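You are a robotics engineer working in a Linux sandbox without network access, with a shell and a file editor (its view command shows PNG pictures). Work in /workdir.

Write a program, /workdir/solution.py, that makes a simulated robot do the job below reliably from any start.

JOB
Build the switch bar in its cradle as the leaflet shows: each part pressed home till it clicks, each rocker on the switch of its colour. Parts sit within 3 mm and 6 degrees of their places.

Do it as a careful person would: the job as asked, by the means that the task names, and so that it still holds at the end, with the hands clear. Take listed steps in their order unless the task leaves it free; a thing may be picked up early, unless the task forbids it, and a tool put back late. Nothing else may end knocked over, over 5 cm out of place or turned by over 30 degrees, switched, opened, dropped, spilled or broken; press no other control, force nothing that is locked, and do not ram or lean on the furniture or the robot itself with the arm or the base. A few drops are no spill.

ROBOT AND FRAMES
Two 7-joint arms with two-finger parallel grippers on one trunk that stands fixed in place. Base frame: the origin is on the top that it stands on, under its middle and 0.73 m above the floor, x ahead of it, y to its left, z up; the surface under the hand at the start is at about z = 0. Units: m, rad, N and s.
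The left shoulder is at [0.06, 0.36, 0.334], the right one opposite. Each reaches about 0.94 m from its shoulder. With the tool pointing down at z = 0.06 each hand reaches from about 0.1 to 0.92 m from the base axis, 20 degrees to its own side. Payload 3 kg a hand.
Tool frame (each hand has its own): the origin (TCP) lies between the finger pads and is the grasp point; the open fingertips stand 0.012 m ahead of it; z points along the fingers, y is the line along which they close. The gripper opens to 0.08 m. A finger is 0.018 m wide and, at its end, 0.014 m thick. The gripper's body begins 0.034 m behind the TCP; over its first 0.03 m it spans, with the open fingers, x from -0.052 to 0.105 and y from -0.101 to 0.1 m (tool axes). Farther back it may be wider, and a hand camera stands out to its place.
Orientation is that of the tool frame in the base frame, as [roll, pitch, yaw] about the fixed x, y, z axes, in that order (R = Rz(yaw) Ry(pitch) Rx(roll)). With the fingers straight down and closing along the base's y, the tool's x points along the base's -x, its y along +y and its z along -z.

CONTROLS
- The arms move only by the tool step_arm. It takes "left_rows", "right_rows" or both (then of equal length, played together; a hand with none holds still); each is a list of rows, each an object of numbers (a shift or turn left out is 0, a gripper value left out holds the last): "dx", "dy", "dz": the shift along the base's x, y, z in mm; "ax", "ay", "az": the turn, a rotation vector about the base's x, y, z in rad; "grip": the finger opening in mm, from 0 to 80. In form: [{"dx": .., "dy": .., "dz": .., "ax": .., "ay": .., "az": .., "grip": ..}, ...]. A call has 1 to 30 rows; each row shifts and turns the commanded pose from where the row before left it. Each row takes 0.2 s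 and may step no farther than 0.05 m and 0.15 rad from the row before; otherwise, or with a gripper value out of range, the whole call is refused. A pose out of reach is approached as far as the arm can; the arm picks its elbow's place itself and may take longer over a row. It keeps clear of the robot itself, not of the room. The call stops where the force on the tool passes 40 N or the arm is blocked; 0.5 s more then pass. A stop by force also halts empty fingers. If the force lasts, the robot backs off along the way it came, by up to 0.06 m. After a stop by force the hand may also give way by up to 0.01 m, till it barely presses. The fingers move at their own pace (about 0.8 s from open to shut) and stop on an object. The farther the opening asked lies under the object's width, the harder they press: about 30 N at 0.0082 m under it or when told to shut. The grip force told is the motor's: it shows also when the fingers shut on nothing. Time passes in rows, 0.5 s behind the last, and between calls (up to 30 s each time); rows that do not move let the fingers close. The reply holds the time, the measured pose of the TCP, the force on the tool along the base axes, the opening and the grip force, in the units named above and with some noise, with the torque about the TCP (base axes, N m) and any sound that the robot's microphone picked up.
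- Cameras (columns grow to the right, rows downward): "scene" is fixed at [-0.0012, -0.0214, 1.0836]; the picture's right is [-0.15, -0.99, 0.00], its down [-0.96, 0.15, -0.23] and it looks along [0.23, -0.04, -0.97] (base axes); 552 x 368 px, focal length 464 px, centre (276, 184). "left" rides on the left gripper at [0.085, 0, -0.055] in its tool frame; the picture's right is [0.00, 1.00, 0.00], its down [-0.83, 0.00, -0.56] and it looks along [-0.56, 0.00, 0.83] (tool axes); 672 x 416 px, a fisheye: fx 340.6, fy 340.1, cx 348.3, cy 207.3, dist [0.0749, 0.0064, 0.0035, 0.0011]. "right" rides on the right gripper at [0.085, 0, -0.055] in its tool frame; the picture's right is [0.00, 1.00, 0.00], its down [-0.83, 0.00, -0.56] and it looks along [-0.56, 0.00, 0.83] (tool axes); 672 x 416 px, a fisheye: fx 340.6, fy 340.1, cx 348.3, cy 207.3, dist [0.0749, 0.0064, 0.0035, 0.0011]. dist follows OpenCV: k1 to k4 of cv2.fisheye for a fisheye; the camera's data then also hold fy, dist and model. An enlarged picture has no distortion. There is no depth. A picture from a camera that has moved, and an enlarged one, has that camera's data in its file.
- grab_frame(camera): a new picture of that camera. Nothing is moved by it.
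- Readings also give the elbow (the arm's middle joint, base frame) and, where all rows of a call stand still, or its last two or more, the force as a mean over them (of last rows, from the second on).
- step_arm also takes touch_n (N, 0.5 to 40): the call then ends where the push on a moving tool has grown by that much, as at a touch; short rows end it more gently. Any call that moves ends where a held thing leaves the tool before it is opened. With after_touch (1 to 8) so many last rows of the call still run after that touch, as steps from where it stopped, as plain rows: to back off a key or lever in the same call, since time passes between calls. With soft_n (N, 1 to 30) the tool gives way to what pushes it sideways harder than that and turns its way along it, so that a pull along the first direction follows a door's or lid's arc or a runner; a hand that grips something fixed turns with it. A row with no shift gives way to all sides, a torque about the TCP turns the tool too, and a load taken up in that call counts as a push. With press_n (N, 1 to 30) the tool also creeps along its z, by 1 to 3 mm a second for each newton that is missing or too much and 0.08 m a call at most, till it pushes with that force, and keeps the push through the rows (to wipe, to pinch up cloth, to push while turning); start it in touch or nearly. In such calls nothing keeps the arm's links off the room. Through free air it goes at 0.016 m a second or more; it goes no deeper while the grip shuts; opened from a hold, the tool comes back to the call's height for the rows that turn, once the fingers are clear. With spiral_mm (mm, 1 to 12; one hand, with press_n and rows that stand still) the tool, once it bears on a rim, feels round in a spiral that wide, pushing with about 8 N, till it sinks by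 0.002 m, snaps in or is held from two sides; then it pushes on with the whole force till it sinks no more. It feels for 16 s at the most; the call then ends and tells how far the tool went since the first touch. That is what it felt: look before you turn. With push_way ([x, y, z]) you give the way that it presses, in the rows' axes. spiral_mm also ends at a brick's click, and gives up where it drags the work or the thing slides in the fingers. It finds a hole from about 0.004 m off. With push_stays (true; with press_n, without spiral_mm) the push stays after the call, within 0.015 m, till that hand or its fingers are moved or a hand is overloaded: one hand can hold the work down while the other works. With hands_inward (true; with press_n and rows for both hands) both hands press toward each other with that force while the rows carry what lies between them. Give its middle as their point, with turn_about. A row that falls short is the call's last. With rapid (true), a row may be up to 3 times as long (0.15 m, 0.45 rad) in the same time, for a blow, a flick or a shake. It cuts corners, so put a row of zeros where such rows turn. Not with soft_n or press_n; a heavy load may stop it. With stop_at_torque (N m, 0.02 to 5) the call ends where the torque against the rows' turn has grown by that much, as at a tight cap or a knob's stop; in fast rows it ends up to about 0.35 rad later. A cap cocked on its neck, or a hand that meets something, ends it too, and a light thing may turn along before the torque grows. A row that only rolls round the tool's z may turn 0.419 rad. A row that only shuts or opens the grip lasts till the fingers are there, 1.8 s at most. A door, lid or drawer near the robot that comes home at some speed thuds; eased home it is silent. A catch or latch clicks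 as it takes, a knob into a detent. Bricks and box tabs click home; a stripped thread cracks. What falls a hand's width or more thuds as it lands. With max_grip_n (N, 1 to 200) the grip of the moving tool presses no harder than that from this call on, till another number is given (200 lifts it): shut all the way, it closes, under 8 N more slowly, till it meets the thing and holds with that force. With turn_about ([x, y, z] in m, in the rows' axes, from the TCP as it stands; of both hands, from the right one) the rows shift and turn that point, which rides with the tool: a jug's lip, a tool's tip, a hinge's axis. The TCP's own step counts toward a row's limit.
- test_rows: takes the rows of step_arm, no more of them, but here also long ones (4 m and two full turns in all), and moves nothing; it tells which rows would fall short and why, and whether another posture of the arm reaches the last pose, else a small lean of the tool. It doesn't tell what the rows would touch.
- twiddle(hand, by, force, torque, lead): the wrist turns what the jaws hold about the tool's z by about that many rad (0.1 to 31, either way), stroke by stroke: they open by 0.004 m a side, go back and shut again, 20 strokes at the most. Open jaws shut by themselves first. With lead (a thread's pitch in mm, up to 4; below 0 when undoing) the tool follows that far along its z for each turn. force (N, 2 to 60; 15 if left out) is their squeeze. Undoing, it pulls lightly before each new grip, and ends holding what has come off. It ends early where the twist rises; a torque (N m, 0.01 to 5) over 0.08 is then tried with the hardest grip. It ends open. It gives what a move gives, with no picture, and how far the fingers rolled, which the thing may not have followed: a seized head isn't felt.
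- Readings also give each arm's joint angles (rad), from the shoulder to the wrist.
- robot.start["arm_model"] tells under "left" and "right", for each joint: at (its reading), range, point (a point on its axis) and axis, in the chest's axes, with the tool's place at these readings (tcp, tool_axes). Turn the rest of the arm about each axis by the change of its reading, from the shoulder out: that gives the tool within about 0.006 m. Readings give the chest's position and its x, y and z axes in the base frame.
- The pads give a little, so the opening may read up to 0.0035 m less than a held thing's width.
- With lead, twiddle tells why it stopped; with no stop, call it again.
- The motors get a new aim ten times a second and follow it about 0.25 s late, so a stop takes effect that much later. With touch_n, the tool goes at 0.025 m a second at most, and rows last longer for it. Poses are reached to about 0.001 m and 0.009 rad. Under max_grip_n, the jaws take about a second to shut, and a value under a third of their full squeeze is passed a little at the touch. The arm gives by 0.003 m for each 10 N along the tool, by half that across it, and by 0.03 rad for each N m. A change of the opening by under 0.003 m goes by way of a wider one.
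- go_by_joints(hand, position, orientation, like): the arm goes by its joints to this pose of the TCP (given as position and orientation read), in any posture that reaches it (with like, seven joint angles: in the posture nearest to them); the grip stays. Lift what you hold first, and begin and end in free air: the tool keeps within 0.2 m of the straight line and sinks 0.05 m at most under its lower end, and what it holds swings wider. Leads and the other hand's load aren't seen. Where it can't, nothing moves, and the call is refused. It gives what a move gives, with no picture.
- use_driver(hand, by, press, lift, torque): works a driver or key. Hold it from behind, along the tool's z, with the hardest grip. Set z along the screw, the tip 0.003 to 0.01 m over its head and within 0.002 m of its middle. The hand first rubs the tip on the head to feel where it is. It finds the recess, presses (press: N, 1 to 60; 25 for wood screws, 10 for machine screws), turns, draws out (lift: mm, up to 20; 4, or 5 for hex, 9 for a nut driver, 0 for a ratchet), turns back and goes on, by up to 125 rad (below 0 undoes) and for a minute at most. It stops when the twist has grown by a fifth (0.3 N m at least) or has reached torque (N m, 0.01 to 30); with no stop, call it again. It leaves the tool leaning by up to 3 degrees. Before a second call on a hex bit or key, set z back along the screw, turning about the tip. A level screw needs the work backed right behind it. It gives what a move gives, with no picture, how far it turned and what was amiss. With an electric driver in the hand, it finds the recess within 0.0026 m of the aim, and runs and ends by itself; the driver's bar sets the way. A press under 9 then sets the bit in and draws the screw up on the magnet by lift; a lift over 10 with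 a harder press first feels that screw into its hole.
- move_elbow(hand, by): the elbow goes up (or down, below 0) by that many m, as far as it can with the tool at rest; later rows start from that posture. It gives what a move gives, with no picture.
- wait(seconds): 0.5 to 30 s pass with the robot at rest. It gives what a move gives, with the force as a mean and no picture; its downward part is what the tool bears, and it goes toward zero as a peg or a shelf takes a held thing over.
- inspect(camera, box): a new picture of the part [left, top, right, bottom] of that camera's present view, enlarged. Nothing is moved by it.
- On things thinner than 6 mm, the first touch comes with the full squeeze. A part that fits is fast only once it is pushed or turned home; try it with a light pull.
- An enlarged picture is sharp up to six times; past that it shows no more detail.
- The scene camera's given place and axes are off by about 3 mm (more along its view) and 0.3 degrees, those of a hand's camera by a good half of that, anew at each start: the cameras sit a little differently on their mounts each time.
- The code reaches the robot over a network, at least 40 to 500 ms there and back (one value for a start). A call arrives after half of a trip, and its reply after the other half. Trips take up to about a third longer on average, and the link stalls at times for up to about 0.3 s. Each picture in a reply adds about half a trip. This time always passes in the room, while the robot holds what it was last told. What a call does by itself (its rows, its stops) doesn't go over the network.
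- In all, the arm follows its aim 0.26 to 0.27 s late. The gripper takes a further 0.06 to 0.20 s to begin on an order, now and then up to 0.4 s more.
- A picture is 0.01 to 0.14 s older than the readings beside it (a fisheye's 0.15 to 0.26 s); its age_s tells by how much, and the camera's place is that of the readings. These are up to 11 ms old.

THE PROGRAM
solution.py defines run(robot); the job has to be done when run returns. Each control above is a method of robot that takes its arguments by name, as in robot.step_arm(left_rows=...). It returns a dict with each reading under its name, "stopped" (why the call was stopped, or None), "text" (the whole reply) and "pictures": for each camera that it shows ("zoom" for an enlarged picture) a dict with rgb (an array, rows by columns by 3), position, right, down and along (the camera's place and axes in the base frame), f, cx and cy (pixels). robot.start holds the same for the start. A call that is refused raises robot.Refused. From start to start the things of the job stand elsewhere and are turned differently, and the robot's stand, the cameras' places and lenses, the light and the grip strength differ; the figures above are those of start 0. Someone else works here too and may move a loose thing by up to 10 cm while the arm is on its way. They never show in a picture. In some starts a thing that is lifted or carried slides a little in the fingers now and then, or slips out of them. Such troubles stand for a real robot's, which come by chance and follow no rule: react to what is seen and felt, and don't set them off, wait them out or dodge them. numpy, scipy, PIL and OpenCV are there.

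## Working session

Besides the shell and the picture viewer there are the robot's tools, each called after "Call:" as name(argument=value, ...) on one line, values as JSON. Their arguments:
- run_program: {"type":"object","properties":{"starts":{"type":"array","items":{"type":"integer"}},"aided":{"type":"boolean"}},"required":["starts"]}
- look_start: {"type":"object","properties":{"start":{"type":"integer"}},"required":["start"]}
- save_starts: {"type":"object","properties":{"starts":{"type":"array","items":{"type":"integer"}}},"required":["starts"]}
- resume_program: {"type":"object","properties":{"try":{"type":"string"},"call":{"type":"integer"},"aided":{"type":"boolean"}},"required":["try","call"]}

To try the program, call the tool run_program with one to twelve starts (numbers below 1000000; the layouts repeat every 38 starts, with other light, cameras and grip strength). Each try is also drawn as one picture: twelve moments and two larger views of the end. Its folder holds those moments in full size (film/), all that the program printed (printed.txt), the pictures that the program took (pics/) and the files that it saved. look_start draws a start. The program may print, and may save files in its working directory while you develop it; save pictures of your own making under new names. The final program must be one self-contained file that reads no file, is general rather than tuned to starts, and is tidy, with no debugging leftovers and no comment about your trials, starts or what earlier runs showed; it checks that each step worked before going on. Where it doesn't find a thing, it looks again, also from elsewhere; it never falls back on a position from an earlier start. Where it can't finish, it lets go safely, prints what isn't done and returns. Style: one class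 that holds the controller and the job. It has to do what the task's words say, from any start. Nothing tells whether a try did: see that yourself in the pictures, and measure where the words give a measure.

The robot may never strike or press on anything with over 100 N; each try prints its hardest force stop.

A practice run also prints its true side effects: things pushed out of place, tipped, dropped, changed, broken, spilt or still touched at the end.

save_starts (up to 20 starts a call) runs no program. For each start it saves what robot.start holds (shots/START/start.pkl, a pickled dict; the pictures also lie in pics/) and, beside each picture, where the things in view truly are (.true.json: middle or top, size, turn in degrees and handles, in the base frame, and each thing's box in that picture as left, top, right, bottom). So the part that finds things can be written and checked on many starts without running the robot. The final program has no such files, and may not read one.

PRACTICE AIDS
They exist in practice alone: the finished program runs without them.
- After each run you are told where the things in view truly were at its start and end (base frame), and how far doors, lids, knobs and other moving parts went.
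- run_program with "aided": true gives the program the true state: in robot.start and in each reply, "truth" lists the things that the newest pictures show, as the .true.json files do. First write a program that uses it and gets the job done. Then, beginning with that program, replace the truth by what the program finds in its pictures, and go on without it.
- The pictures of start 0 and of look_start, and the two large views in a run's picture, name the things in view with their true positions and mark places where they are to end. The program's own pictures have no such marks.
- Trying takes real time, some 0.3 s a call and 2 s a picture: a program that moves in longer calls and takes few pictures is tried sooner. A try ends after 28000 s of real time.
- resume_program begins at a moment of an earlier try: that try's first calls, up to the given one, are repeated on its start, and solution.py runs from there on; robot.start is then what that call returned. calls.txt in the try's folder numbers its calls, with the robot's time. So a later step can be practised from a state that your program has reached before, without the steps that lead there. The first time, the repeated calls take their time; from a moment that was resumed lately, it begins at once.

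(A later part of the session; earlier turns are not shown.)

```bash
cd /workdir; cat src/d_fit.py src/f_map.py
```

```text
# ---------------------------------------------------------------- fitting shapes to the edges in a picture

def project(view, points):
    seen = (points - view.camera[:3, 3]) @ view.camera[:3, :3]
    return seen[..., :2] / np.maximum(seen[..., 2:], 1.0) * view.focal + view.centre


def on_level(view, pixels, height):
    pixels = np.asarray(pixels, float)
    rays = np.concatenate([(pixels - view.centre) / view.focal, np.ones(pixels.shape[:-1] + (1,))], -1)
    rays, eye = rays @ view.camera[:3, :3].T, view.camera[:3, 3]
    return eye + rays * (height - eye[2]) / np.minimum(rays[..., 2:], -1e-3)


def hidden(points, eye, boxes):
    """Which points have a box between them and the eye."""
    with np.errstate(divide="ignore", invalid="ignore"):
        way = (eye - points)[:, None]
        a, b = (boxes[:, 0] + 0.4 - points[:, None]) / way, (boxes[:, 1] - 0.4 - points[:, None]) / way
    enter, leave = np.minimum(a, b).max(-1), np.maximum(a, b).min(-1)
    return ((leave > np.maximum(enter, 0)) & (enter < 1)).any(-1)


def edge_points(view, body, pose, others=()):
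    """The shape's edge points that the view shows, in the shape's frame, with their normals in the picture."""
    core, along, normal, other = (body.edges[:, i:i + 3] for i in (0, 3, 6, 9))
    rounding, eye = body.edges[:, 12], apply(inverse(pose), view.camera[:3, 3])
    sight = unit(eye - core)
    first, second = (normal * sight).sum(1), (other * sight).sum(1)
    outer = (first > 0) != (second > 0)
    inner = (np.minimum(first, second) > 0.15) & (rounding < 2)
    side = unit(np.cross(along, sight))
    side *= np.sign((side * (normal + other)).sum(1, keepdims=True))
    points = core + rounding[:, None] * np.where(outer[:, None], side, unit(normal + other))
    keep = (outer | inner) & (np.abs((along * sight).sum(1)) < 0.96) & ~hidden(points, eye, body.boxes)
    for thing, place in [(view.gripper, view.tool), *others]:
        into = inverse(place)
        keep &= ~hidden(apply(into @ pose, points), apply(into, view.camera[:3, 3]), thing.boxes)
    pixels = project(view, apply(pose, points))
    keep &= ((pixels > 4) & (pixels < np.array(view.rgb.shape[1::-1]) - 5)).all(1)
    tangent = unit(project(view, apply(pose, points + 0.1 * along)) - pixels)
    depth = apply(inverse(view.camera) @ pose, points)[:, 2]
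    return Record(points=points[keep], pixels=pixels[keep], across=tangent[keep, ::-1] * (1, -1),
                  scale=view.focal / depth[keep], weight=np.where(outer | (rounding == 0), 1, 0.5)[keep],
                  index=np.flatnonzero(keep))


def edge_strength(view, found, reach, step):
    """How strong an edge lies at each offset (in steps, out to reach) across each edge point, from 0 to 1."""
    offsets = np.arange(-round(reach / step), round(reach / step) + 1) * step
    across = found.across * found.scale[:, None]
    profile = 0
    for aside in (-0.6, -0.3, 0, 0.3, 0.6):
        at = (found.pixels + aside * across[:, ::-1] * (1, -1))[:, None] + offsets[:, None] * across[:, None]
        profile += cv2.remap(view.log, at.astype(np.float32), None, cv2.INTER_LINEAR, borderMode=cv2.BORDER_REPLICATE)
    blur = max(1.0, 1.1 / (step * np.median(found.scale)))
    slope = ndimage.gaussian_filter1d(profile / 5, blur, axis=1, order=1, mode="nearest") * blur * 2.5
    grey = slope.mean(-1, keepdims=True)
    strength = np.sqrt(0.3 * grey[..., 0] ** 2 + 1.5 * ((slope - grey) ** 2).sum(-1))
    return offsets, strength / (strength + 0.07)


def search(view, body, pose, slides, reach, turns, others=()):
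    """The best of the given turned poses, each slid by up to reach along two directions of the base frame."""
    step, best = max(0.3, reach / 14), (-1.0, pose)
    shifts = np.array(list(itertools.product(np.arange(-14, 15) * step, repeat=2)))
    shifts = shifts[np.linalg.norm(shifts, axis=1) <= reach] @ np.array(slides)
    for turned in turns:
        found = edge_points(view, body, turned, others)
        if len(found.points) < 12:
            continue
        offsets, strength = edge_strength(view, found, reach + step, step / 2)
        strength = ndimage.maximum_filter1d(strength, 3, axis=1)
        world = apply(turned, found.points)
        motion = np.stack([((project(view, world + d) - found.pixels) * found.across).sum(1) for d in (X, Y, Z)], 1)
        index = np.rint(shifts @ motion.T / found.scale / (step / 2)).astype(int) + len(offsets) // 2
        score = strength[np.arange(len(world)), np.clip(index, 0, len(offsets) - 1)] @ found.weight
        score /= found.weight.sum()
        if score.max() > best[0]:
            best = score.max(), frame(*shifts[score.argmax()]) @ turned
    return best


def nearest_edges(view, body, pose, reach, others=()):
    """Pairs each edge point with the picture's most likely edge near it."""
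    found = edge_points(view, body, pose, others)
    if not len(found.points):
        return None
    step = reach / 12
    offsets, strength = edge_strength(view, found, 2 * reach, step)
    left, middle, right = strength[:, :-2], strength[:, 1:-1], strength[:, 2:]
    merit = middle * (middle >= left) * (middle >= right) * np.exp(-0.5 * (offsets[1:-1] / reach) ** 2)
    pick = np.arange(len(merit)), merit.argmax(1)
    bend = np.minimum(left[pick] - 2 * middle[pick] + right[pick], -1e-6)
    found.offset = offsets[1:-1][pick[1]] + step * np.clip((left[pick] - right[pick]) / (2 * bend), -0.5, 0.5)
    found.target = found.pixels + found.across * (found.offset * found.scale)[:, None]
    found.merit = merit[pick]
    return found


def misfit(view, pose, pairs):
    """How far each edge point lies from its edge in the picture."""
    return ((project(view, apply(pose, pairs.points)) - pairs.target) * pairs.across).sum(1) / pairs.scale


def refine(views, body, pose, freedom, others=(), reaches=(1.2, 0.8, 0.5, 0.4)):
    """Fits the pose to the edges in the views. Freedom tells how far it may shift along and turn about the base axes.

    Gives the pose and how well the edges agree with it, from 0 to 1.
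    """
    spread, state = np.array(freedom, float), np.zeros(6)
    free, middle = np.flatnonzero(spread), apply(pose, body.edges[:, :3].mean(0))

    def place(values):
        return frame(*values[:3]) @ turn(values[3:], middle) @ pose

    def errors(values):
        return np.concatenate([misfit(view, place(values), pairs) for view, pairs in paired])

    for reach in reaches:
        paired = [(view, nearest_edges(view, body, place(state), reach, others)) for view in views]
        paired = [(view, pairs) for view, pairs in paired if pairs]
        if not paired:
            return pose, 0.0
        weight = np.concatenate([pairs.weight for _, pairs in paired])
        merit = np.concatenate([pairs.merit for _, pairs in paired])
        error = errors(state)
        slope = np.stack([errors(state + np.eye(6)[i] * spread[i] / 100) - error for i in free], 1) * 100
        change = np.zeros(len(free))
        for _ in range(6):
            trust = weight * merit ** 2 / (1 + ((error + slope @ change) / (0.35 * reach)) ** 2) / 0.3 ** 2
            change = -np.linalg.solve(slope.T * trust @ slope + np.eye(len(free)),
                                      slope.T * trust @ error + state[free] / spread[free])
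        state[free] += change * spread[free]
    agreement = (weight * ramp(merit, 0.1, 0.4) * np.exp(-0.5 * (errors(state) / 0.35) ** 2)).sum() / weight.sum()
    return place(state), agreement


def from_camera(view, camera):
    return Record(**{**vars(view), "camera": camera})


def camera_correction(views, body, pose):
    """The shift and turn of the camera on its hand that make the views of a thing on the table agree.

    Also gives the thing's pose and the misfit that is left.
    """
    paired = []
    for view in views:
        _, seen = search(view, body, pose, (X, Y), 7, [pose @ frame(yaw=a * DEG) for a in (-1, 0, 1)])
        for _ in range(3):
            seen, _ = refine([view], body, seen, [3, 3, 3, 0.01, 0.01, 0.01])
        paired.append((view, nearest_edges(view, body, seen, 0.4)))
    paired = [(view, pairs) for view, pairs in paired if pairs]

    def unpack(values):
        return frame(*values[:3]) @ turn(values[3:6] / 400), pose @ frame(*values[6:8], 0, values[8] / 100)

    def errors(values):
        correction, place = unpack(values)
        return np.concatenate([misfit(from_camera(view, view.camera @ correction), place, pairs) * pairs.merit
                               * pairs.weight for view, pairs in paired] + [values * np.repeat([0.1, 0.5, 0], 3)])

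    fit = least_squares(errors, least_squares(errors, np.zeros(9)).x, loss="cauchy", f_scale=0.1)
    return *unpack(fit.x), np.median(np.abs(fit.fun))


HELD = [2, 0.3, 2, 0.02, 0.1, 0.01]


def in_hand(view):
    """The view in the tool's frame."""
    return Record(**{**vars(view), "camera": inverse(view.tool) @ view.camera, "tool": np.eye(4)})


def crosswise(body, grip):
    """The shape with only those edges that run from one finger toward the other."""
    return shape(body.edges[np.abs(body.edges[:, 3:6] @ grip[1, :3]) > 0.6], body.boxes, body.hulls)


def held_pose(view, body, grip):
    """A held thing's pose in the tool's frame: near the known one, unless the picture clearly shows another."""
    view = in_hand(view)
    near, kept = refine([view], body, grip, HELD)
    _, slid = search(view, body, grip, (X, Z), 7, [turn(Y * a * DEG) @ grip for a in range(-12, 13, 3)])
    slid, agreement = refine([view], body, slid, HELD)
    return slid if agreement > kept + 0.08 else near


# ---------------------------------------------------------------- a map of heights, with a cell for each mm

MAP_CORNER, MAP_CELLS = np.array([-120, -700]), (900, 1400)
LOOSE_HEIGHT, LEAFLET_HEIGHT, LEAFLET_SLOPE = 30, 270, np.tan(62 * DEG)


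def height_map(things):
    heights = np.zeros(MAP_CELLS, np.float32)
    for hull in sorted((apply(pose, h) for body, pose in things for h in body.hulls), key=lambda h: h[:, 2].max()):
        cells = np.rint((hull[:, :2] - MAP_CORNER)[:, ::-1] * 16).astype(np.int32)
        cv2.fillConvexPoly(heights, cv2.convexHull(cells), float(hull[:, 2].max()), shift=4)
    return heights


def heights_under(heights, points):
    cells = np.clip(np.rint(points[..., :2] - MAP_CORNER).astype(int), 0, np.array(MAP_CELLS) - 1)
    return heights[cells[..., 0], cells[..., 1]]


def overlap(heights, points, pose):
    """How far the deepest of the points lies under the map's surface."""
    world = apply(pose, points)
    return (heights_under(heights, world) - world[:, 2]).max()


def clutter_map(views, known):
    """The heights of all that isn't bare table or a known thing. What runs on far away is taken for a leaflet."""
    seen = np.zeros(MAP_CELLS + (2,), np.uint8)
    for view in views:
        explained = grown(np.max([silhouette(view, *thing) for thing in known], 0), 4 * view.focal / view.camera[2, 3])
        layers = np.dstack([(view.maps["bare"] > 0.5) | explained, view.free]) * view.free[..., None]
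        pixels = np.array([[0, 0], [0, 600], [600, 600], [600, 0]], np.float32)
        cells = np.float32(on_level(view, pixels, 0)[:, 1::-1] - MAP_CORNER[::-1])
        seen |= cv2.warpPerspective(layers, cv2.getPerspectiveTransform(pixels, cells), MAP_CELLS[::-1],
                                    flags=cv2.INTER_NEAREST)
    bare, shown = seen[..., 0], seen[..., 1]
    patches, _ = ndimage.label(1 - grown(1 - bare, 3))
    other = grown(1 - grown(np.uint8(patches == np.bincount(patches[patches > 0]).argmax()), 6), 3)
    rows = np.arange(MAP_CELLS[0])[:, None]
    since = np.maximum.accumulate(np.where(other, -1, rows))
    until = np.minimum.accumulate(np.where(other, MAP_CELLS[0], rows)[::-1])[::-1]
    leaflet = (since > 0) & (until - since > 120) & (np.take_along_axis(shown, np.minimum(since + 15, rows[-1]), 0) > 0)
    leaflet = cv2.morphologyEx(np.uint8(leaflet), cv2.MORPH_OPEN, np.ones((1, 31), np.uint8))
    slope = np.minimum((rows - since) * LEAFLET_SLOPE, LEAFLET_HEIGHT)
    return (other * np.where(leaflet, slope, LOOSE_HEIGHT)).astype(np.float32)
```

```bash
cd /workdir; cat src/e_colour.py
```

```text
# ---------------------------------------------------------------- finding parts by colour and outline

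WOOD = np.array([0.45, -0.41])


def chroma(view):
    return np.dstack([view.log[..., 0] - view.log[..., 1], view.log[..., 2] - view.log[..., 1]])


def colour_cast(views):
    """How far the table's colour in these pictures lies from that of wood in white light."""
    tints = np.vstack([chroma(view)[::4, ::4].reshape(-1, 2) for view in views])
    return np.median(tints[np.linalg.norm(tints - WOOD, axis=1) < 0.28], axis=0) - WOOD


def colour_maps(view, cast):
    """For each colour, how likely each pixel has it; also each pixel's brightness against the table round it."""
    a, b = cv2.GaussianBlur(chroma(view) - cast.astype(np.float32), (0, 0), 0.8).transpose(2, 0, 1)
    redness, warmth, light = a + 1.15 * b, a - b, view.log.mean(-1)
    wood = ramp(np.abs(redness), 0.3, 0.2) * ramp(warmth, 0.36, 0.52)
    span = 22 * view.focal / view.camera[2, 3]

    def table(values):
        small = cv2.resize(np.dstack([values * wood, wood + 1e-6]), None, fx=1 / 8, fy=1 / 8,
                           interpolation=cv2.INTER_AREA)
        near = cv2.GaussianBlur(small, (0, 0), span / 8) + 0.01 * small.mean((0, 1))
        return cv2.resize(near[..., 0] / near[..., 1], values.shape[::-1])

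    glow = np.exp(view.log[..., 0]) - np.exp(view.log[..., 2] - cast[1] + cast[0]).astype(np.float32)
    orange = np.maximum(ramp(glow / table(glow), 1.3, 1.7), ramp(warmth - table(warmth), 0.45, 0.75))
    orange *= ramp(redness, 0.45, 0.25) * ramp(a, 0.45, 0.6)
    tone = light - table(light)
    bare = ramp(np.abs(redness), 0.3, 0.2) * ramp(warmth, 0.3, 0.46) * ramp(tone, -0.75, -0.55)
    return dict(wood=wood * (1 - orange), bare=bare * (1 - orange), tone=tone, orange=orange,
                red=ramp(redness, 0.25, 0.45) * ramp(a, 0.25, 0.4), blue=ramp(warmth, -0.15, -0.35),
                green=ramp(a + 0.5 * b, -0.06, -0.16) * ramp(b, 0.25, 0.1), warm=ramp(warmth, 0.4, 0.7),
                plain=ramp(warmth, 0.55, 0.38) * ramp(warmth, -0.3, -0.15))


def silhouette(view, body, pose, size=None, origin=0, scale=1.0):
    mask = np.zeros(size or view.rgb.shape[:2], np.uint8)
    for hull in body.hulls:
        pixels = ((project(view, apply(pose, hull)) + 0.5) * scale - 0.5 - origin).clip(-2e4, 2e4)
        cv2.fillConvexPoly(mask, cv2.convexHull(np.rint(pixels * 16).astype(np.int32)), 1, shift=4)
    return mask


def sample(view, image, points):
    pixels = project(view, points).astype(np.float32).reshape(1, -1, 2)
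    return cv2.remap(image.astype(np.float32), pixels, None, cv2.INTER_LINEAR, borderMode=cv2.BORDER_REPLICATE)[0]


def grown(mask, pixels):
    return cv2.dilate(mask, cv2.getStructuringElement(cv2.MORPH_ELLIPSE, (2 * max(1, round(pixels)) + 1,) * 2))


def unhidden(view):
    """The pixels that the fingers don't cover."""
    return 1 - silhouette(view, shape(hulls=gripper(view.width, 1.5).hulls[:8]), view.tool)


def without(view, thing, others):
    """The view with the other things left out, but for where they show the thing's colour and aren't of it."""
    free, margin = view.free.copy(), 2.5 * view.focal / view.camera[2, 3]
    alike = [other for other in others if other.colour == thing.colour]
    for group, where in ((alike, True), (others, view.maps[thing.colour] < 0.5)):
        cover = functools.reduce(np.maximum, (silhouette(view, other.body, other.pose) for other in group), 0 * free)
        free[(grown(cover, margin) > 0) & where] = 0
    return Record(**{**vars(view), "free": free})


def overlays(view, thing, turned, aim, grain, half):
    """Lays the thing's silhouette in each of the turned poses over the picture, out to half grains from the aim.

    Gives maps of how well it covers a patch of its colour, and the picture's pixel and step at their middle.
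    """
    scale = np.linalg.norm(aim - view.camera[:3, 3]) / view.focal / grain
    own = np.where(view.free, view.maps[thing.colour], 0.4).astype(np.float32)
    own = cv2.resize(own, None, fx=scale, fy=scale, interpolation=cv2.INTER_AREA)
    pad, middle = int(0.58 * np.linalg.norm(thing.size) / grain + 5), project(view, aim)
    cell = (middle + 0.5) * scale - 0.5
    patch = cv2.warpAffine(own, np.float32(np.c_[np.eye(2), half + pad - cell]), (2 * (half + pad) + 1,) * 2,
                           borderValue=0.4)

    def overlay(pose):
        mask = silhouette(view, thing.body, centred(thing, pose, aim), (2 * pad + 1,) * 2, cell - pad, scale)
        ring = grown(mask, 2.5) - mask
        return cv2.matchTemplate(patch, np.float32(mask / max(mask.sum(), 1) - ring / max(ring.sum(), 1)), cv2.TM_CCORR)

    return map(overlay, turned), middle, 1 / scale


def centred(thing, pose, point):
    return frame(*(point - apply(pose, thing.middle))) @ pose


def outline_matches(view, thing, lies, near=None, radius=None):
    """Poses at which the thing's silhouette covers a patch of its colour, near a place or anywhere in the view."""
    reach, height = np.linalg.norm(thing.size) / 2, apply(lies[0], thing.middle)[2]
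    if near is None:
        aim, grain = on_level(view, np.array(view.rgb.shape[1::-1]) / 2, height), max(2.0, reach / 28)
        radius = max(view.rgb.shape) / 2 * np.linalg.norm(aim - view.camera[:3, 3]) / view.focal
    else:
        aim, grain = np.r_[near[:2], height], max(0.9, reach / 45)
    step, half = 2 * np.pi / (36 if reach > 30 else 16) / (1 if near is None else 2), int(radius / grain) + 1
    turned = [frame(yaw=yaw) @ lie for lie in lies
              for yaw in np.arange(0, np.clip(thing.period - 0.01, 0.01, 3.13) if abs(lie[2, 2]) > 0.99 else 6.27, step)]
    scores, middle, pixel_step = overlays(view, thing, turned, aim, grain, half)
    scores, found = np.array(list(scores)), []
    best = scores.max(0)
    for row, column in np.argwhere((best == ndimage.maximum_filter(best, 15)) & (best > 0.2)):
        point = on_level(view, middle + np.array([column - half, row - half]) * pixel_step, height)
        found.append((best[row, column], centred(thing, turned[scores[:, row, column].argmax()], point)))
    return sorted(found, key=lambda match: -match[0])


def marks_seen(view, thing, pose):
    """How well the thing's dots, screws or holes show where they belong; a half for those out of sight."""
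    if not thing.marks:
        return 1.0
    points = np.array([point for point, _ in thing.marks], float)
    world, eye = apply(pose, points), view.camera[:3, 3]
    face = np.median(sample(view, view.maps["tone"], apply(pose, circle(8) * 7 + points.mean(0))))
    maps = dict(view.maps, dark=ramp(face - view.maps["tone"], 0.1, 0.45), other=1 - view.maps[thing.colour])
    shown = [sample(view, maps[colour], point)[0] for point, (_, colour) in zip(world, thing.marks)]
    pixels = project(view, world)
    unseen = (hidden(points + 0.5 * Z, apply(inverse(pose), eye), thing.body.boxes) | (pixels < 0).any(1)
              | (pixels >= view.rgb.shape[1::-1]).any(1) | (sample(view, view.free, world) < 0.5))
    return np.where(unseen, 0.5, shown).mean()


def likeness(view, thing, pose, agreement):
    """How surely the picture shows this thing at this pose, from 0 to 1."""
    per_mm = view.focal / np.linalg.norm(pose[:3, 3] - view.camera[:3, 3])
    mask, free = silhouette(view, thing.body, pose), view.free
    inside, ring = (mask & free) > 0, ((grown(mask, 4 * per_mm) - grown(mask, per_mm)) & free) > 0
    corners = project(view, apply(pose, np.vstack(thing.body.hulls)))
    whole = ((corners > 0) & (corners < view.rgb.shape[1::-1])).all(1).mean() * inside.sum() / max(mask.sum(), 1)
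    if inside.sum() < 20 or ring.sum() < 20:
        return 0.0
    own = view.maps[thing.colour]
    filled = 0.6 if thing.kind == "strip" else 0.8
    score = ramp(own[inside].mean() - 0.6 * own[ring].mean(), 0.1, filled) * (0.15 + 0.85 * agreement)
    score *= (0.6 + 0.4 * whole) * (0.4 + 0.6 * marks_seen(view, thing, pose))
    score *= 0.3 + 0.7 * ramp(view.maps["wood"][ring].mean(), 0, 0.5)
    if thing.tone is not None:
        tone = np.percentile(view.maps["tone"][inside], 70)
        score *= 0.2 + 0.8 * np.exp(-0.5 * ((tone - thing.tone) / 0.42) ** 2)
    return score


def settle(view, thing, pose, others=()):
    """Brings a rough pose onto the picture's edges. Gives the likeness and the pose."""
    reach, middle = np.linalg.norm(thing.size) / 2, apply(pose, thing.middle)
    round_now = thing.period == 0 and abs(pose[2, 2]) > 0.99
    yaws = [0] if round_now else np.arange(-4, 5) * min(3 * DEG, 1.3 / reach)
    _, pose = search(view, thing.body, pose, (X, Y), 3 + reach / 25, [turn(Z * a, middle) @ pose for a in yaws], others)
    pose, agreement = refine([view], thing.body, pose, [3, 3, 0, 0, 0, 0 if round_now else 0.1], others)
    if thing.period > np.pi:
        pose = max(pose, pose @ frame(yaw=np.pi), key=lambda p: marks_seen(view, thing, p))
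    return likeness(view, thing, pose, agreement), pose


def sighting(view, thing, lies, near, radius):
    """The likeness and pose of the thing's best match in the view near a place."""
    rough = [match for lie in lies for match in outline_matches(view, thing, [lie], near, radius)[:1]]
    rough = [pose for score, pose in rough if score > max(match[0] for match in rough) - 0.2]
    return max([settle(view, thing, pose) for pose in rough] + [(0.0, None)], key=lambda match: match[0])


def sightings(views, thing, lies, most):
    """The likeliest places of the thing anywhere in the views, best first, as likeness and pose."""
    rough = [(score, pose, view) for view in views for score, pose in outline_matches(view, thing, lies)]
    rough.sort(key=lambda match: -match[0])
    found = [sighting(view, thing, lies, apply(pose, thing.middle), 9) for _, pose, view in rough[:most]]
    return sorted((match for match in found if match[0] > 0), key=lambda match: -match[0])



def attitudes(thing):
    """Turns that come near to every way that the thing may lie after a fall."""
    if thing.long:
        tilts = [turn(Y * pitch * DEG) @ turn(X * roll * DEG)
                 for pitch in (0, -8, 8) for roll in (0, -15, 15, -30, 30)]
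        return [frame(yaw=yaw * DEG) @ tilt for tilt in tilts for yaw in range(0, 180, 5)]
    tilts = [turn(X * tilt * np.pi / 8) @ frame(yaw=spin * DEG) for tilt in range(9)
             for spin in range(0, 180 if thing.period and tilt % 8 else 1, 30)]
    return [frame(yaw=yaw * DEG) @ tilt for tilt in tilts for yaw in range(0, 360, 12 if thing.kind == "strip" else 18)]


def rough_poses(views, thing, near):
    """For each attitude the place round a point at which the thing's silhouette suits all the views; best first."""
    turned, grain = attitudes(thing), 2.2 if thing.long else 1.2
    steps = np.arange(-11, 12) * 1.7 * grain
    points = np.array(list(itertools.product(near[0] + steps, near[1] + steps, np.arange(4, 66, 2.0))))
    scores, half = np.zeros((len(turned), len(points)), np.float32), 40
    for view in views:
        maps, middle, pixel_step = overlays(view, thing, turned, np.r_[near[:2], 18], grain, half)
        columns, rows = (np.rint((project(view, points) - middle) / pixel_step).astype(int) + half).clip(0, 2 * half).T
        for score, overlay in zip(scores, maps):
            score += overlay[rows, columns] / len(views)
    found = []
    for score, pose in zip(scores, turned):
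        gap = points[:, 2] + apply(centred(thing, pose, 0 * Z), thing.corners)[:, 2].min()
        score -= np.where(gap < -1.5, 1, gap / 500)
        found.append((score.max(), centred(thing, pose, points[score.argmax()])))
    return sorted(found, key=lambda match: -match[0])


def apart(thing, pose, other):
    """How far two poses lie from each other, at the corners of the thing's outline."""
    corners = solid(*thing.size / 2).hulls[0] + thing.middle
    return min(np.linalg.norm(apply(twin, corners) - apply(other, corners), axis=1).max()
               for twin in twins(thing, pose, 24))


def locate(views, thing, near, others):
    """The thing's pose near a point, however it lies, and how surely the views show it."""
    def fitted(pose, reaches):
        pose, agreement = refine(views, thing.body, pose, [3, 3, 3, 0.2, 0.2, 0.2], others, reaches)
        shown = sum(edge_points(view, thing.body, pose, others).weight.sum() for view in views)
        score = np.mean([likeness(view, thing, pose, agreement) for view in views])
        sunk = ramp(apply(pose, thing.corners)[:, 2].min(), -1, -5)
        return Record(pose=pose, score=score, merit=score * shown ** 0.35 * (1 - sunk))

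    starts = []
    for _, pose in rough_poses(views, thing, near)[:200]:
        if len(starts) < 14 and all(apart(thing, pose, other) > 9 for other in starts):
            starts.append(pose)
    fits = [fitted(pose, (4, 3, 2, 1.2, 0.7, 0.4)) for pose in starts]
    for _ in range(2):
        best = max(fits, key=lambda fit: fit.merit)
        flips = [np.pi * Z] if thing.long else [0 * X, np.pi * X, X * np.pi / 2, -X * np.pi / 2, Y * np.pi / 2, -Y * np.pi / 2]
        fits += [fitted(best.pose @ turn(flip, thing.middle), (2.5, 1.5, 0.8, 0.4)) for flip in flips]
    best = max(fits, key=lambda fit: fit.merit)
    return best.score, best.pose
```

```bash
cd /workdir; cat src/g_plan.py
```

```text
# ---------------------------------------------------------------- ways and grasps

FEET = {"left": np.array([60.0, 360, 0]), "right": np.array([60.0, -360, 0])}
EASY_TWIST = {"left": -np.pi / 4, "right": np.pi / 4}
MIRROR = {"left": np.diag([1.0, -1, 1, 1]), "right": np.eye(4)}
SHOULDER, UPPER_ARM, FOREARM, HAND = np.array([[60, -360, 334], [82.5, 0, 316], [-82.5, 0, 384], [-88, 0, 207]])
JOINT_LOW = np.array([-2.86, -1.73, -2.86, 0.10, -2.86, -0.58, -3.65])
JOINT_HIGH = np.array([2.86, 1.73, 2.86, 3.04, 2.86, 3.12, 2.08])
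POSTS = np.array([[60, -360], [60, 360], [0, 0]])
# How far the hand, the wrist's two joints, the forearm's two ends and the elbow stay from each foot and the mast.
POST_ROOM = np.array([[97, 97, 30], [135, 135, 65], [130, 170, 117], [120, 130, 114], [0, 130, 114], [0, 130, 100]])
FAR_LIMIT = 640
DOWN = np.diag([-1.0, 1, -1, 1])
MOUNT = frame(85, 0, -55) @ turn(-34.2 * DEG * Y) @ frame(yaw=np.pi / 2)
PITCHES = np.array([0, -8, 8, -16, 16, -26, 26, 36, 45]) * DEG
PITCH_RANGE = PITCHES.min(), PITCHES.max()
DETOUR = 15


def lattice(body):
    """Points spread through the shape's boxes."""
    points = []
    for low, high in body.boxes:
        spacing = max(5, np.linalg.norm(high - low) / 18)
        points += itertools.product(*(np.linspace(a, b, int((b - a) / spacing) + 2) for a, b in zip(low, high)))
    return np.array(points)


@functools.lru_cache(maxsize=None)
def hand_points(width):
    return lattice(join(gripper(width), solid((26, 105), 28, (-110, -42)), solid(42, 42, (-260, -110))))


def arm_terms(hand, pose):
    """A tool pose as its distance, bearing and height from the arm's foot, the wrist's twist and the tool's swing."""
    x, y, z = pose[:3, 3] - FEET[hand]
    swing = unit(np.cross(-Z, pose[:3, 2])) * np.arccos(np.clip(-pose[2, 2], -1, 1))
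    yaw, bearing = heading(turn(-swing) @ pose @ DOWN), np.arctan2(y, x)
    return np.r_[np.hypot(x, y), bearing, z, wrap(yaw - bearing - EASY_TWIST[hand]), apply(frame(yaw=-yaw), swing)[:2]]


def arm_pose(hand, terms):
    distance, bearing, z, twist, *swing = terms
    place = FEET[hand] + (distance * np.cos(bearing), distance * np.sin(bearing), z)
    return frame(*place, twist + bearing + EASY_TWIST[hand]) @ turn([*swing, 0]) @ DOWN


def turns(axis, angles):
    return Rotation.from_rotvec(np.outer(angles, axis)).as_matrix()


def postures(pose):
    """The right arm's postures for a tool pose: their joint angles, points on their links, and the elbow's axis."""
    q7 = np.tile(wrap(np.arange(-52, 53) * 0.06 - arm_terms("right", pose)[3]) - EASY_TWIST["right"], 2)
    wrist = pose[:3, :3] @ turns(-Z, q7)
    back = (SHOULDER - pose[:3, 3]) @ wrist + HAND
    upper, lower = np.linalg.norm(UPPER_ARM), np.linalg.norm(FOREARM)
    bend = ((back ** 2).sum(1) - upper ** 2 - lower ** 2) / (2 * upper * lower)
    q4 = np.arccos(bend.clip(-1, 0.999)) + np.arcsin(UPPER_ARM[0] / upper) - np.arcsin(FOREARM[0] / lower)
    x, _, z = (-FOREARM - turns(-Y, q4) @ UPPER_ARM).T
    sine = np.clip(-back[:, 1] / x, -1, 1)
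    q5 = np.arctan2(sine, np.sqrt(1 - sine ** 2) * np.repeat([1, -1], len(sine) // 2))
    q6 = wrap(np.arctan2(x * np.cos(q5), z) - np.arctan2(back[:, 0], back[:, 2]) - 1) + 1
    forearm = wrist @ turns(-Y, q6) @ turns(-Z, q5)
    arm = forearm @ turns(-Y, q4)
    side = np.where(arm[:, 0, 0] * arm[:, 0, 2] + arm[:, 1, 0] * arm[:, 1, 2] < 0, -1, 1) * np.sign(arm[:, 2, 2])
    joints = np.c_[np.arctan2(side * arm[:, 1, 2], side * arm[:, 0, 2]), side * np.arccos(arm[:, 2, 2].clip(-1, 1)),
                   np.arctan2(side * arm[:, 2, 1], -side * arm[:, 2, 0]), q4, q5, q6, q7]
    elbow, joint = SHOULDER + arm @ UPPER_ARM, pose[:3, 3] - wrist @ HAND
    links = np.stack([joint + wrist[..., 0] * HAND[0], joint, joint - 110 * forearm[..., 2],
                      joint - 260 * forearm[..., 2], elbow], 1)
    exact = (np.abs(bend) < 0.999) & (np.abs(back[:, 1]) < np.abs(x))
    return joints[exact], links[exact], arm[exact, :, 1]


def easiest_posture(hand, pose):
    """The best posture for a tool pose. Its strain is 0 with the arm at ease and 10 at about its limits."""
    pose = MIRROR[hand] @ pose @ MIRROR[hand]
    joints, links, axis = postures(pose)
    if not len(joints):
        return Record(strain=1e3, joints=None, elbow=0)
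    body = np.linalg.norm(apply(pose, hand_points(60))[:, None, :2] - POSTS, axis=2).min(0) - POST_ROOM[0]
    gap = np.minimum((np.linalg.norm(links[:, :, None, :2] - POSTS, axis=3) - POST_ROOM[1:]).min((1, 2)), body.min())
    play = np.minimum(joints - JOINT_LOW, JOINT_HIGH - joints)
    excess = np.c_[1 - gap / 50, 1.1 - play / [0.9, 0.4, 0.9, 0.45, 0.9, 0.4, 0.9], (1.8 - joints[:, 3]) / 1.15,
                   (links[:, 0, 0] - FAR_LIMIT) / 80 + 1]
    costs = 10 * (excess.clip(0, 1.2) ** 4).sum(1) + 1.5 * (12 - gap).clip(0) + 8 * axis[:, 2] ** 2
    costs += 1e3 * (play.min(1) < 0) + (links[:, 0, 0] - FAR_LIMIT).clip(0) + 4 * ramp(abs(joints[:, 4]), 1.2, 2.2)
    best = costs.argmin()
    return Record(strain=costs[best], joints=joints[best].tolist(), elbow=links[best, -1, 2])


def strain(hand, pose):
    return easiest_posture(hand, pose).strain


def way(hand, start, goal, points, heights):
    """Poses along an arc round the arm's foot, lifted so that the tool's points stay over the map's surface."""
    a, b = arm_terms(hand, start), arm_terms(hand, goal)
    out, bearing, up, twist, *swing = b - a
    count = max(np.linalg.norm([out, bearing * max(a[0], b[0]), up]) / 15,
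                np.linalg.norm([twist + bearing, *swing]) / 0.09)
    poses = [arm_pose(hand, terms) for terms in np.linspace(a, b, int(count) + 2)]
    farthest = np.array([apply(pose, points)[:, 0].max() for pose in poses])
    excess = (farthest - max(FAR_LIMIT, farthest[0], farthest[-1])).clip(0)
    poses = [frame(-back) @ pose for back, pose in zip(excess, poses)]
    lifts = ndimage.maximum_filter1d([max(0.0, overlap(heights, points, pose)) for pose in poses], 5)
    steps = np.arange(len(poses))
    lifts = (lifts - 12 * np.abs(steps - steps[:, None])).max(1)
    return [frame(z=lift) @ pose for lift, pose in zip(lifts, poses)]


def thinned(poses):
    return [poses[round(i)] for i in np.linspace(0, len(poses) - 1, min(len(poses), 13))]


def upright(pose):
    return pose[2, 2] > 0.97


def twins(thing, pose, steps=2):
    """The poses at which the thing looks the same; a round one is turned in so many steps."""
    count = round(2 * np.pi / thing.period) if thing.period else steps
    return [pose @ frame(yaw=2 * np.pi * i / count) for i in range(count)]


def resting_lies(thing):
    """The ways that the thing can lie on the table."""
    turns = [0 * X] if thing.long else [0 * X, X * np.pi / 2, Y * np.pi / 2, X * np.pi]
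    return [frame(z=-apply(turn(t), thing.corners)[:, 2].min()) @ turn(t) for t in turns[:1]] + (
        [frame(z=REST_HEIGHT)] if thing.kind in ("grid", "plate") else [])


def pinches(thing):
    """Where the fingers can take the thing: the point between them, the axis that they close along, the width there,
    and whether it can go into the bar so held."""
    middle, (length, width, _) = thing.handling.grip * Z, thing.size
    if thing.kind == "grid":
        return [(middle, X, 3.6, True)]
    found = [(middle, Y, width, True)]
    if thing.kind in ("box", "strip", "module"):
        found += [(middle + s * 0.38 * length * X, Y, width, False) for s in (-1, 1)]
    if thing.period and not thing.long:
        found += [(middle + s * 0.35 * width * Y, X, length, False) for s in ((0, -1, 1) if width > 30 else (0,))]
    if thing.kind == "box":
        found += [(np.array([x, y, 21]), Y, 3, False) for x in (-50, 0, 50) for y in (-26.5, 26.5)]
    return found


def stances(thing, pose, pinch):
    """The poses that the thing may have between the shut fingers, and how far it has to turn to get there."""
    if thing.period:
        skews = np.array([0] if thing.long else [0, -15, 15, -30, 30]) * DEG
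        return [(turn(Z * skew, apply(pose, pinch)) @ pose, skew) for skew in skews]
    if abs(pose[2, 2]) > 0.97:
        return [(pose @ frame(yaw=spin * DEG), 0) for spin in range(0, 180, 15)]
    return [(pose @ frame(yaw=np.arctan2(pose[2, 1], pose[2, 0])), 0)]


def grasps(thing, pose):
    """The ways to take the thing where it lies. A fitting grasp is one that can also put it into the bar. The roll is
    how the hand has to turn it so that it ends nearer to upright when it is set down."""
    floor = pose[2, 3] + thing.handling.tips if upright(pose) else apply(pose, thing.corners)[:, 2].min() + 1.4
    leans = [(0, 0)] + [(s * a * DEG, -s * b) for s in (-1, 1) for a, b in ((7, 0), (9, 7)) if thing.kind == "plate"]
    rooms = (3,) if thing.kind == "grid" else (6, 3)
    for pinch, axis, width, fitting in pinches(thing):
        for (lying, skew), side in itertools.product(stances(thing, pose, pinch), (-1, 1)):
            closing, middle = side * lying[:3, :3] @ axis, apply(lying, pinch)
            if abs(closing[2]) > 0.55:
                continue
            level = frame(*middle, np.arctan2(-closing[0], closing[1]))
            tipped = np.arctan2(lying[:3, 2] @ level[:3, 0], lying[2, 2])
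            pitches = [np.clip(tipped, *PITCH_RANGE)] if thing.long else PITCHES
            span = width / np.cos(skew) + 18 * np.tan(abs(skew))
            for pitch, (lean, aside), room in itertools.product(pitches, leans, rooms):
                dip = 12.3 * np.cos(pitch) + 9 * abs(np.sin(pitch))
                tool = level @ frame(z=max(0, floor + dip - middle[2])) @ turn(X * lean) @ turn(Y * pitch) @ DOWN
                roll = righting_roll(tipped, pitch)
                direct = fitting and upright(pose) and not skew and abs(pitch - tipped) < 20 * DEG
                cost = ((pitch - tipped * upright(pose)) / DEG / 16) ** 2 * (1 if upright(pose) else 0.2)
                cost += (abs(lean) + abs(skew)) / DEG / 5 + abs(aside) / 5 + (6 - room) / 2 + 5 * any(pinch[:2])
                cost += 0 if direct else DETOUR if roll is not None else 3 * DETOUR
                yield Record(pose=lying, level=level, tool=frame(*level[:3, 1] * aside) @ tool, pitch=pitch, width=width,
                             grip=inverse(tool) @ lying, opening=round(min(80, span + 2 * (room + abs(aside)))),
                             roll=roll or 0.0, fitting=direct, cost=cost)


def righting_roll(tipped, pitch):
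    """The roll that brings a tipped thing upright, or an overturned one onto its side; None if it is too far."""
    wanted = -tipped if abs(tipped) < 2.1 else -np.sign(pitch or 1) * (abs(tipped) - np.pi / 2)
    roll = np.clip(pitch + wanted, *PITCH_RANGE) - pitch
    return roll if abs(wanted - roll) < 0.38 else None


def vantage_points(hand, point, headroom):
    """Tool poses that show a point from four sides, as far as the arm has room, and how awkward they are."""
    options, chosen, total = [], [], 0
    for yaw, pitch in itertools.product(np.arange(12) * 30 * DEG, np.array([-10, 10, 30, 50]) * DEG):
        tool = frame(*point, yaw) @ turn(Y * pitch) @ frame(z=100) @ DOWN
        lift = max(0, overlap(headroom, hand_points(80), tool))
        tool = frame(z=lift) @ tool
        options.append((strain(hand, tool) + lift / 15 + 3 * pitch, tool, unit(apply(tool, MOUNT[:3, 3]) - point)))
    for _ in range(4):
        costs = [cost + sum(25 * ramp(sight @ other[2], 0.4, 1) ** 2 for other in chosen) for cost, _, sight in options]
        chosen, total = chosen + [options[np.argmin(costs)]], total + min(costs)
    return total, sorted((tool for _, tool, _ in chosen), key=lambda tool: arm_terms(hand, tool)[3])


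def crowding(maps, width, tool):
    """How near the hand comes to other things: 0 well clear, 10 at a touch."""
    return sum(weight * np.clip(overlap(heights, hand_points(width), tool), 0, most)
               for heights, weight, most in zip(maps, (6, 1, 0.3), (30, 4, 4)))


def repetition(failed, hand, tool):
    """How much a grasp is like one that has failed: in its place and the way it closes, or all over."""
    near = np.linalg.norm((tool - failed.tool)[:2, 3]) < 25
    alike = hand == failed.hand and np.linalg.norm(rotation_between(tool, failed.tool)) < 0.2
    return near * (8 * (abs(tool[:3, 1] @ failed.tool[:3, 1]) > 0.95) + 12 * alike)
```

```bash
cd /workdir; sed -n 1,270p src/h_job.py
```

```text
# ---------------------------------------------------------------- the controller and the job

FLANGE = -110 * Z
PICTURE_SIZE, LENS_CENTRE = np.array([672, 416]), np.array([348, 207])
PARKING = {"left": frame(330, 600, 360, 0.7) @ DOWN, "right": frame(330, -600, 360, -0.7) @ DOWN}
OVERVIEWS = {"right": ((410, -360), (170, -360), (130, -80), (410, -50)), "left": ((410, 240), (150, 200))}
OTHER_OVERVIEWS = {"right": ((320, -500), (290, -210)), "left": ((290, 80), (340, 400))}
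HOVER = {False: 45, True: 80}
ALOFT, ENTRY, FIRM_PRESS, HOPELESS = 340, 14, 13, 160


class SwitchBarBuilder:
    """Finds the parts with the hand cameras and fits them into the cradle in the order of the leaflet."""

    def __init__(self, robot):
        self.robot = robot
        self.tool, self.width, self.joints, self.elbow, self.cast = {}, {}, {}, {}, {}
        self.mount = {hand: MOUNT for hand in FEET}
        self.cradle, self.rest, self.parts = cradle_part(), rest_part(), leaflet_parts()
        self.bar, self.working = None, None
        self.clutter = np.full(MAP_CELLS, LEAFLET_HEIGHT, np.float32)
        self.clicked = False
        self.note(robot.wait(seconds=0.5))
        self.aim, self.arrivals = dict(self.tool), dict.fromkeys(FEET, 1)

    # ------------------------------------------------------------ moving

    def note(self, reply):
        for hand in FEET:
            self.tool[hand] = frame(*np.multiply(reply[hand + "_position"], 1000))
            self.tool[hand][:3, :3] = Rotation.from_euler("xyz", reply[hand + "_orientation"]).as_matrix()
            self.width[hand], self.elbow[hand] = reply[hand + "_width"] * 1000, reply[hand + "_elbow"][2] * 1000
            self.joints[hand] = reply[hand + "_joint angles"]
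        self.clicked |= any(sound in reply["text"] for sound in ("heard: snap", "heard: click"))
        return reply

    def send(self, hand, rows, **options):
        """Plays the rows; tells whether they all ran as asked."""
        for first in range(0, len(rows), 30):
            reply = self.note(self.robot.step_arm(**{hand + "_rows": rows[first:first + 30]}, **options))
            cut_short = reply["stopped"] or "out of reach" in reply["text"]
            if cut_short or "press_n" in options:
                self.aim[hand], self.arrivals[hand] = self.tool[hand], 1
            if cut_short:
                return False
        return True

    def rows_through(self, hand, poses, step):
        rows = []
        for start, end in zip([self.aim[hand], *poses], poses):
            shift, rotation = end[:3, 3] - start[:3, 3], rotation_between(start, end)
            count = int(max(np.linalg.norm(shift), 340 * np.linalg.norm(rotation)) / step) + 1
            rows += [dict(zip(("dx", "dy", "dz", "ax", "ay", "az"), (np.r_[shift, rotation] / count).tolist()))] * count
        return rows

    def follow(self, hand, poses, step, grip=None, **options):
        """Goes through the poses. The arm lands a little beside its aim, so the aim is averaged over arrivals."""
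        rows = self.rows_through(hand, poses, step) + [{}]
        if grip is not None:
            rows[0] = dict(rows[0], grip=float(grip))
        if not self.send(hand, rows, **options):
            return False
        self.arrivals[hand] += 1
        share, aim, reached = max(1 / self.arrivals[hand], 0.15), poses[-1], self.tool[hand]
        wrist = apply(aim, FLANGE)
        self.aim[hand] = (frame(*share * (apply(reached, FLANGE) - wrist))
                          @ turn(share * rotation_between(aim, reached), wrist) @ aim)
        return True

    def lower(self, hand, target, height, beyond, step, force):
        """Goes to a height above the target, then straight down until it is there or feels the force."""
        if not self.follow(hand, [frame(z=height) @ target], 5, touch_n=5):
            return False
        slant = (self.tool[hand] - self.aim[hand])[:3, :3] @ FLANGE
        target = frame(*slant) @ target
        target[:3, :3] = self.aim[hand][:3, :3]
        heights = [height - 1, -beyond] if beyond else [height - 1, 4, 2.5, 1.5, 0.7, 0]
        return self.follow(hand, [frame(z=z) @ target for z in heights], step, touch_n=force)

    def set_grip(self, hand, opening):
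        return self.send(hand, [{"grip": float(opening)}, {}])

    def known(self, but=None):
        things = self.cradle, self.rest, *self.parts
        return [(thing.body, thing.pose) for thing in things if thing.pose is not None and thing is not but]

    def heights(self, but=None):
        return np.maximum(self.clutter, height_map(self.known(but)))

    def headroom(self, but=None):
        """The surface that a travelling hand stays over."""
        return grown(np.maximum(self.heights(but), LOOSE_HEIGHT), 4) + 10

    def verdict(self, hand, poses):
        """What the robot says about going through the poses."""
        try:
            return self.robot.test_rows(**{hand + "_rows": self.rows_through(hand, poses, np.inf)})["text"]
        except self.robot.Refused:
            return ""

    def in_reach(self, hand, poses):
        return "every row is in reach" in self.verdict(hand, poses)

    def change_posture(self, hand, pose):
        """Rises as high as the arm lets it, then goes by the joints to the pose, in its easiest posture."""
        for height in (ALOFT, 250, 170, 110):
            top = frame(z=height - self.aim[hand][2, 3]) @ self.aim[hand]
            if height > self.aim[hand][2, 3] + 10 and self.in_reach(hand, [top]):
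                self.follow(hand, [top], 35)
        if self.tool[hand][2, 3] < 100:
            return False
        try:
            reply = self.note(self.robot.go_by_joints(
                hand=hand, position=(pose[:3, 3] / 1000).tolist(), like=easiest_posture(hand, pose).joints,
                orientation=Rotation.from_matrix(pose[:3, :3]).as_euler("xyz").tolist()))
        except self.robot.Refused:
            return False
        self.aim[hand], self.arrivals[hand] = self.tool[hand], 1
        return not reply["stopped"]

    def raise_elbow(self, hand):
        """The elbow stays as low as an awkward pose has left it, unless it is brought up again."""
        sag = easiest_posture(hand, self.tool[hand]).elbow - self.elbow[hand]
        if sag > 20:
            try:
                self.note(self.robot.move_elbow(hand=hand, by=sag / 1000))
            except self.robot.Refused:
                return
            self.aim[hand], self.arrivals[hand] = self.tool[hand], 1

    def travel(self, hand, goal, load=None, grip=None, then=()):
        """Goes over everything to the goal, or to as far above it as it takes to stay clear, in a posture from which
        the poses that come then are in reach."""
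        points, headroom = hand_points(round(grip or self.width[hand])), self.headroom(load)
        if load:
            points = np.vstack([points, apply(load.grip, lattice(load.body))])
        _, bearing, _, twist, *_ = arm_terms(hand, goal)
        aloft = arm_pose(hand, [400, np.clip(bearing, -0.8, 0.8), ALOFT, np.clip(twist, -2, 2), 0, 0])
        starts = [None, aloft, frame(z=max(0, 120 - goal[2, 3])) @ goal]
        wound_up = abs(self.joints[hand][2]) > 1.7 or abs(self.joints[hand][4]) > 1.9
        if wound_up and not load and np.linalg.norm((goal - self.aim[hand])[:3, 3]) > 60:
            starts[:2] = aloft, None
        for fresh_start in starts:
            if fresh_start is not None and not self.change_posture(hand, fresh_start):
                continue
            poses = way(hand, self.aim[hand], goal, points, headroom)
            poses = poses[:-1:2 if load else 3] + poses[-1:]
            if self.in_reach(hand, [*thinned(poses), *then]):
                arrived = self.follow(hand, poses, 35 if load else 48, grip)
                if arrived and not load:
                    self.raise_elbow(hand)
                return arrived
        return False

    def park(self, hand):
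        return np.linalg.norm((self.tool[hand] - PARKING[hand])[:3, 3]) < 20 or self.travel(hand, PARKING[hand])

    def call_on(self, hand):
        """Parks the other hand; tells whether it is out of the way."""
        self.working = hand
        return self.park("left" if hand == "right" else "right")

    # ------------------------------------------------------------ looking

    def look(self, hand, points=None, half=166):
        """An enlarged picture from the hand's camera that takes in the points, or else the middle of its view."""
        tool, middle = self.tool[hand], LENS_CENTRE
        if points is not None:
            seen = apply(inverse(tool @ self.mount[hand]), points)
            angle = np.arctan2(np.hypot(*seen[:, :2].T), seen[:, 2])[:, None]
            pixels = (LENS_CENTRE + unit(seen[:, :2]) * 340 * angle * (1 + 0.075 * angle ** 2)).clip(0, PICTURE_SIZE)
            middle, half = (pixels.min(0) + pixels.max(0)) / 2, int(np.clip(np.ptp(pixels, axis=0).max() / 2, 56, 200))
        middle = np.clip(middle.astype(int), half, PICTURE_SIZE - half)
        zoom = self.robot.inspect(camera=hand, box=np.r_[middle - half, middle + half].tolist())["pictures"]["zoom"]
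        view = Record(hand=hand, rgb=zoom["rgb"], tool=tool, camera=tool @ self.mount[hand], focal=zoom["f"],
                      centre=np.array([zoom["cx"], zoom["cy"]]) - 0.5, width=self.width[hand],
                      gripper=gripper(self.width[hand], 0.8),
                      log=np.log(cv2.GaussianBlur(zoom["rgb"].astype(np.float32), (0, 0), 0.7) + 8))
        view.free = unhidden(view)
        return view

    def look_at(self, hand, thing, pose, margin):
        return self.look(hand, apply(pose, solid(*(thing.size / 2 + (margin, margin, 0))).hulls[0] + thing.middle))

    def overview(self, places):
        """Pictures straight down on these places, from high up."""
        views = []
        for hand, spots in places.items():
            self.call_on(hand)
            taken = []
            for x, y in spots:
                self.travel(hand, frame(x + 30, y, 420) @ turn(0.5 * Y) @ DOWN @ frame(*-MOUNT[:3, 3]), grip=80)
                taken.append(self.look(hand))
            if hand not in self.cast:
                self.cast[hand] = colour_cast(taken)
            for view in taken:
                view.maps = colour_maps(view, self.cast[hand])
            views += taken
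        return views

    def calibrate(self, hand):
        """Finds how the camera sits on the hand, and just where the cradle is, from views from all sides."""
        self.call_on(hand)
        views, (x, y, _) = [], self.cradle.pose[:3, 3]
        bearing = np.arctan2(y - FEET[hand][1], x - FEET[hand][0]) + EASY_TWIST[hand]
        for twist, side, leaning in ((-2.0, 55, True), (-0.7, -45, False), (0.5, -55, True), (1.8, 45, False)):
            poses = [frame(x, y, 0, bearing + twist + extra) @ frame(45 - 30 * lean, aside, 100 + 45 * lean)
                     @ turn(0.25 * lean * Y) @ DOWN
                     for extra in (0, -0.3, 0.3) for lean in (leaning, not leaning) for aside in (side, -side)]
            self.travel(hand, min(poses, key=lambda pose: max(2, strain(hand, pose))))
            views.append(self.look_at(hand, self.cradle, self.cradle.pose, 10))
        correction, pose, left = camera_correction(views, self.cradle.body, self.cradle.pose)
        if left < 0.25:
            self.mount[hand], self.cradle.pose = self.mount[hand] @ correction, pose
        return left < 0.25

    def identify(self, views, things, lies):
        """Gives each thing the likeliest place in the views that nothing else has."""
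        matches = [(*match, thing) for thing in things for match in sightings(views, thing, lies(thing), 14 if thing.kind == 'module' else 6)]
        for score, pose, thing in sorted(matches, key=lambda match: -match[0]):
            middle = apply(pose, thing.middle)
            taken = any(np.linalg.norm(apply(other.pose, other.middle) - middle) < 12 for other in self.parts
                        if other.pose is not None)
            if thing.pose is None and score > 0.35 and not taken and heights_under(self.clutter, middle) < 5:
                thing.pose = pose

    def survey(self):
        views = self.overview(OVERVIEWS)
        found = sightings(views, self.cradle, [frame()], 4)
        if not found or found[0][0] < 0.4:
            return False
        self.cradle.pose = min(twins(self.cradle, found[0][1]), key=lambda pose: pose[1, 0])
        self.clutter = clutter_map(views, self.known())
        if not all(self.calibrate(hand) or self.calibrate(hand) for hand in ("left", "right")):
            return False
        self.bar, self.clutter = self.cradle.pose, np.zeros(MAP_CELLS, np.float32)
        views = [from_camera(view, view.tool @ self.mount[view.hand]) for view in views]
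        self.identify(views, self.parts, lambda thing: [frame(z=REST_HEIGHT if thing.kind in ("grid", "plate") else 0)])
        rested = [thing.pose[:2, 3] for thing in self.parts if thing.kind in ("grid", "plate") and thing.pose is not None]
        if len(rested) == 2:
            self.rest.pose = frame(*np.mean(rested, 0), 0, np.arctan2(*(rested[1] - rested[0])[::-1]))
        self.clutter = clutter_map(views, self.known())
        return True

    def find(self, thing, near):
        """Looks for the thing near a place, then all over the table."""
        thing.pose = None
        hand = "left" if near[1] > 80 else "right"
        spot = np.clip(near[:2], (200, -450), (450, 300))
        for places in ({hand: [spot]}, OVERVIEWS, OTHER_OVERVIEWS):
            self.identify(self.overview(places), [thing], resting_lies)
            if thing.pose is not None:
                return True
        return False

    def look_closely(self, hand, thing):
        """Corrects the thing's pose from the hand above it; tells whether it is there."""
        view, before = self.look_at(hand, thing, thing.pose, 14), thing.pose
        view.maps = colour_maps(view, self.cast[hand])
        score, pose = sighting(view, thing, [before], apply(before, thing.middle), 12)
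        if score < 0.3:
            return False
        if thing.period == 0 and abs(pose[2, 2]) > 0.99:
            pose = frame(*(pose - before)[:3, 3]) @ before
        thing.pose = min(twins(thing, pose), key=lambda twin: np.linalg.norm(rotation_between(before, twin)))
        return True

    def look_in_hand(self, hand, thing):
```

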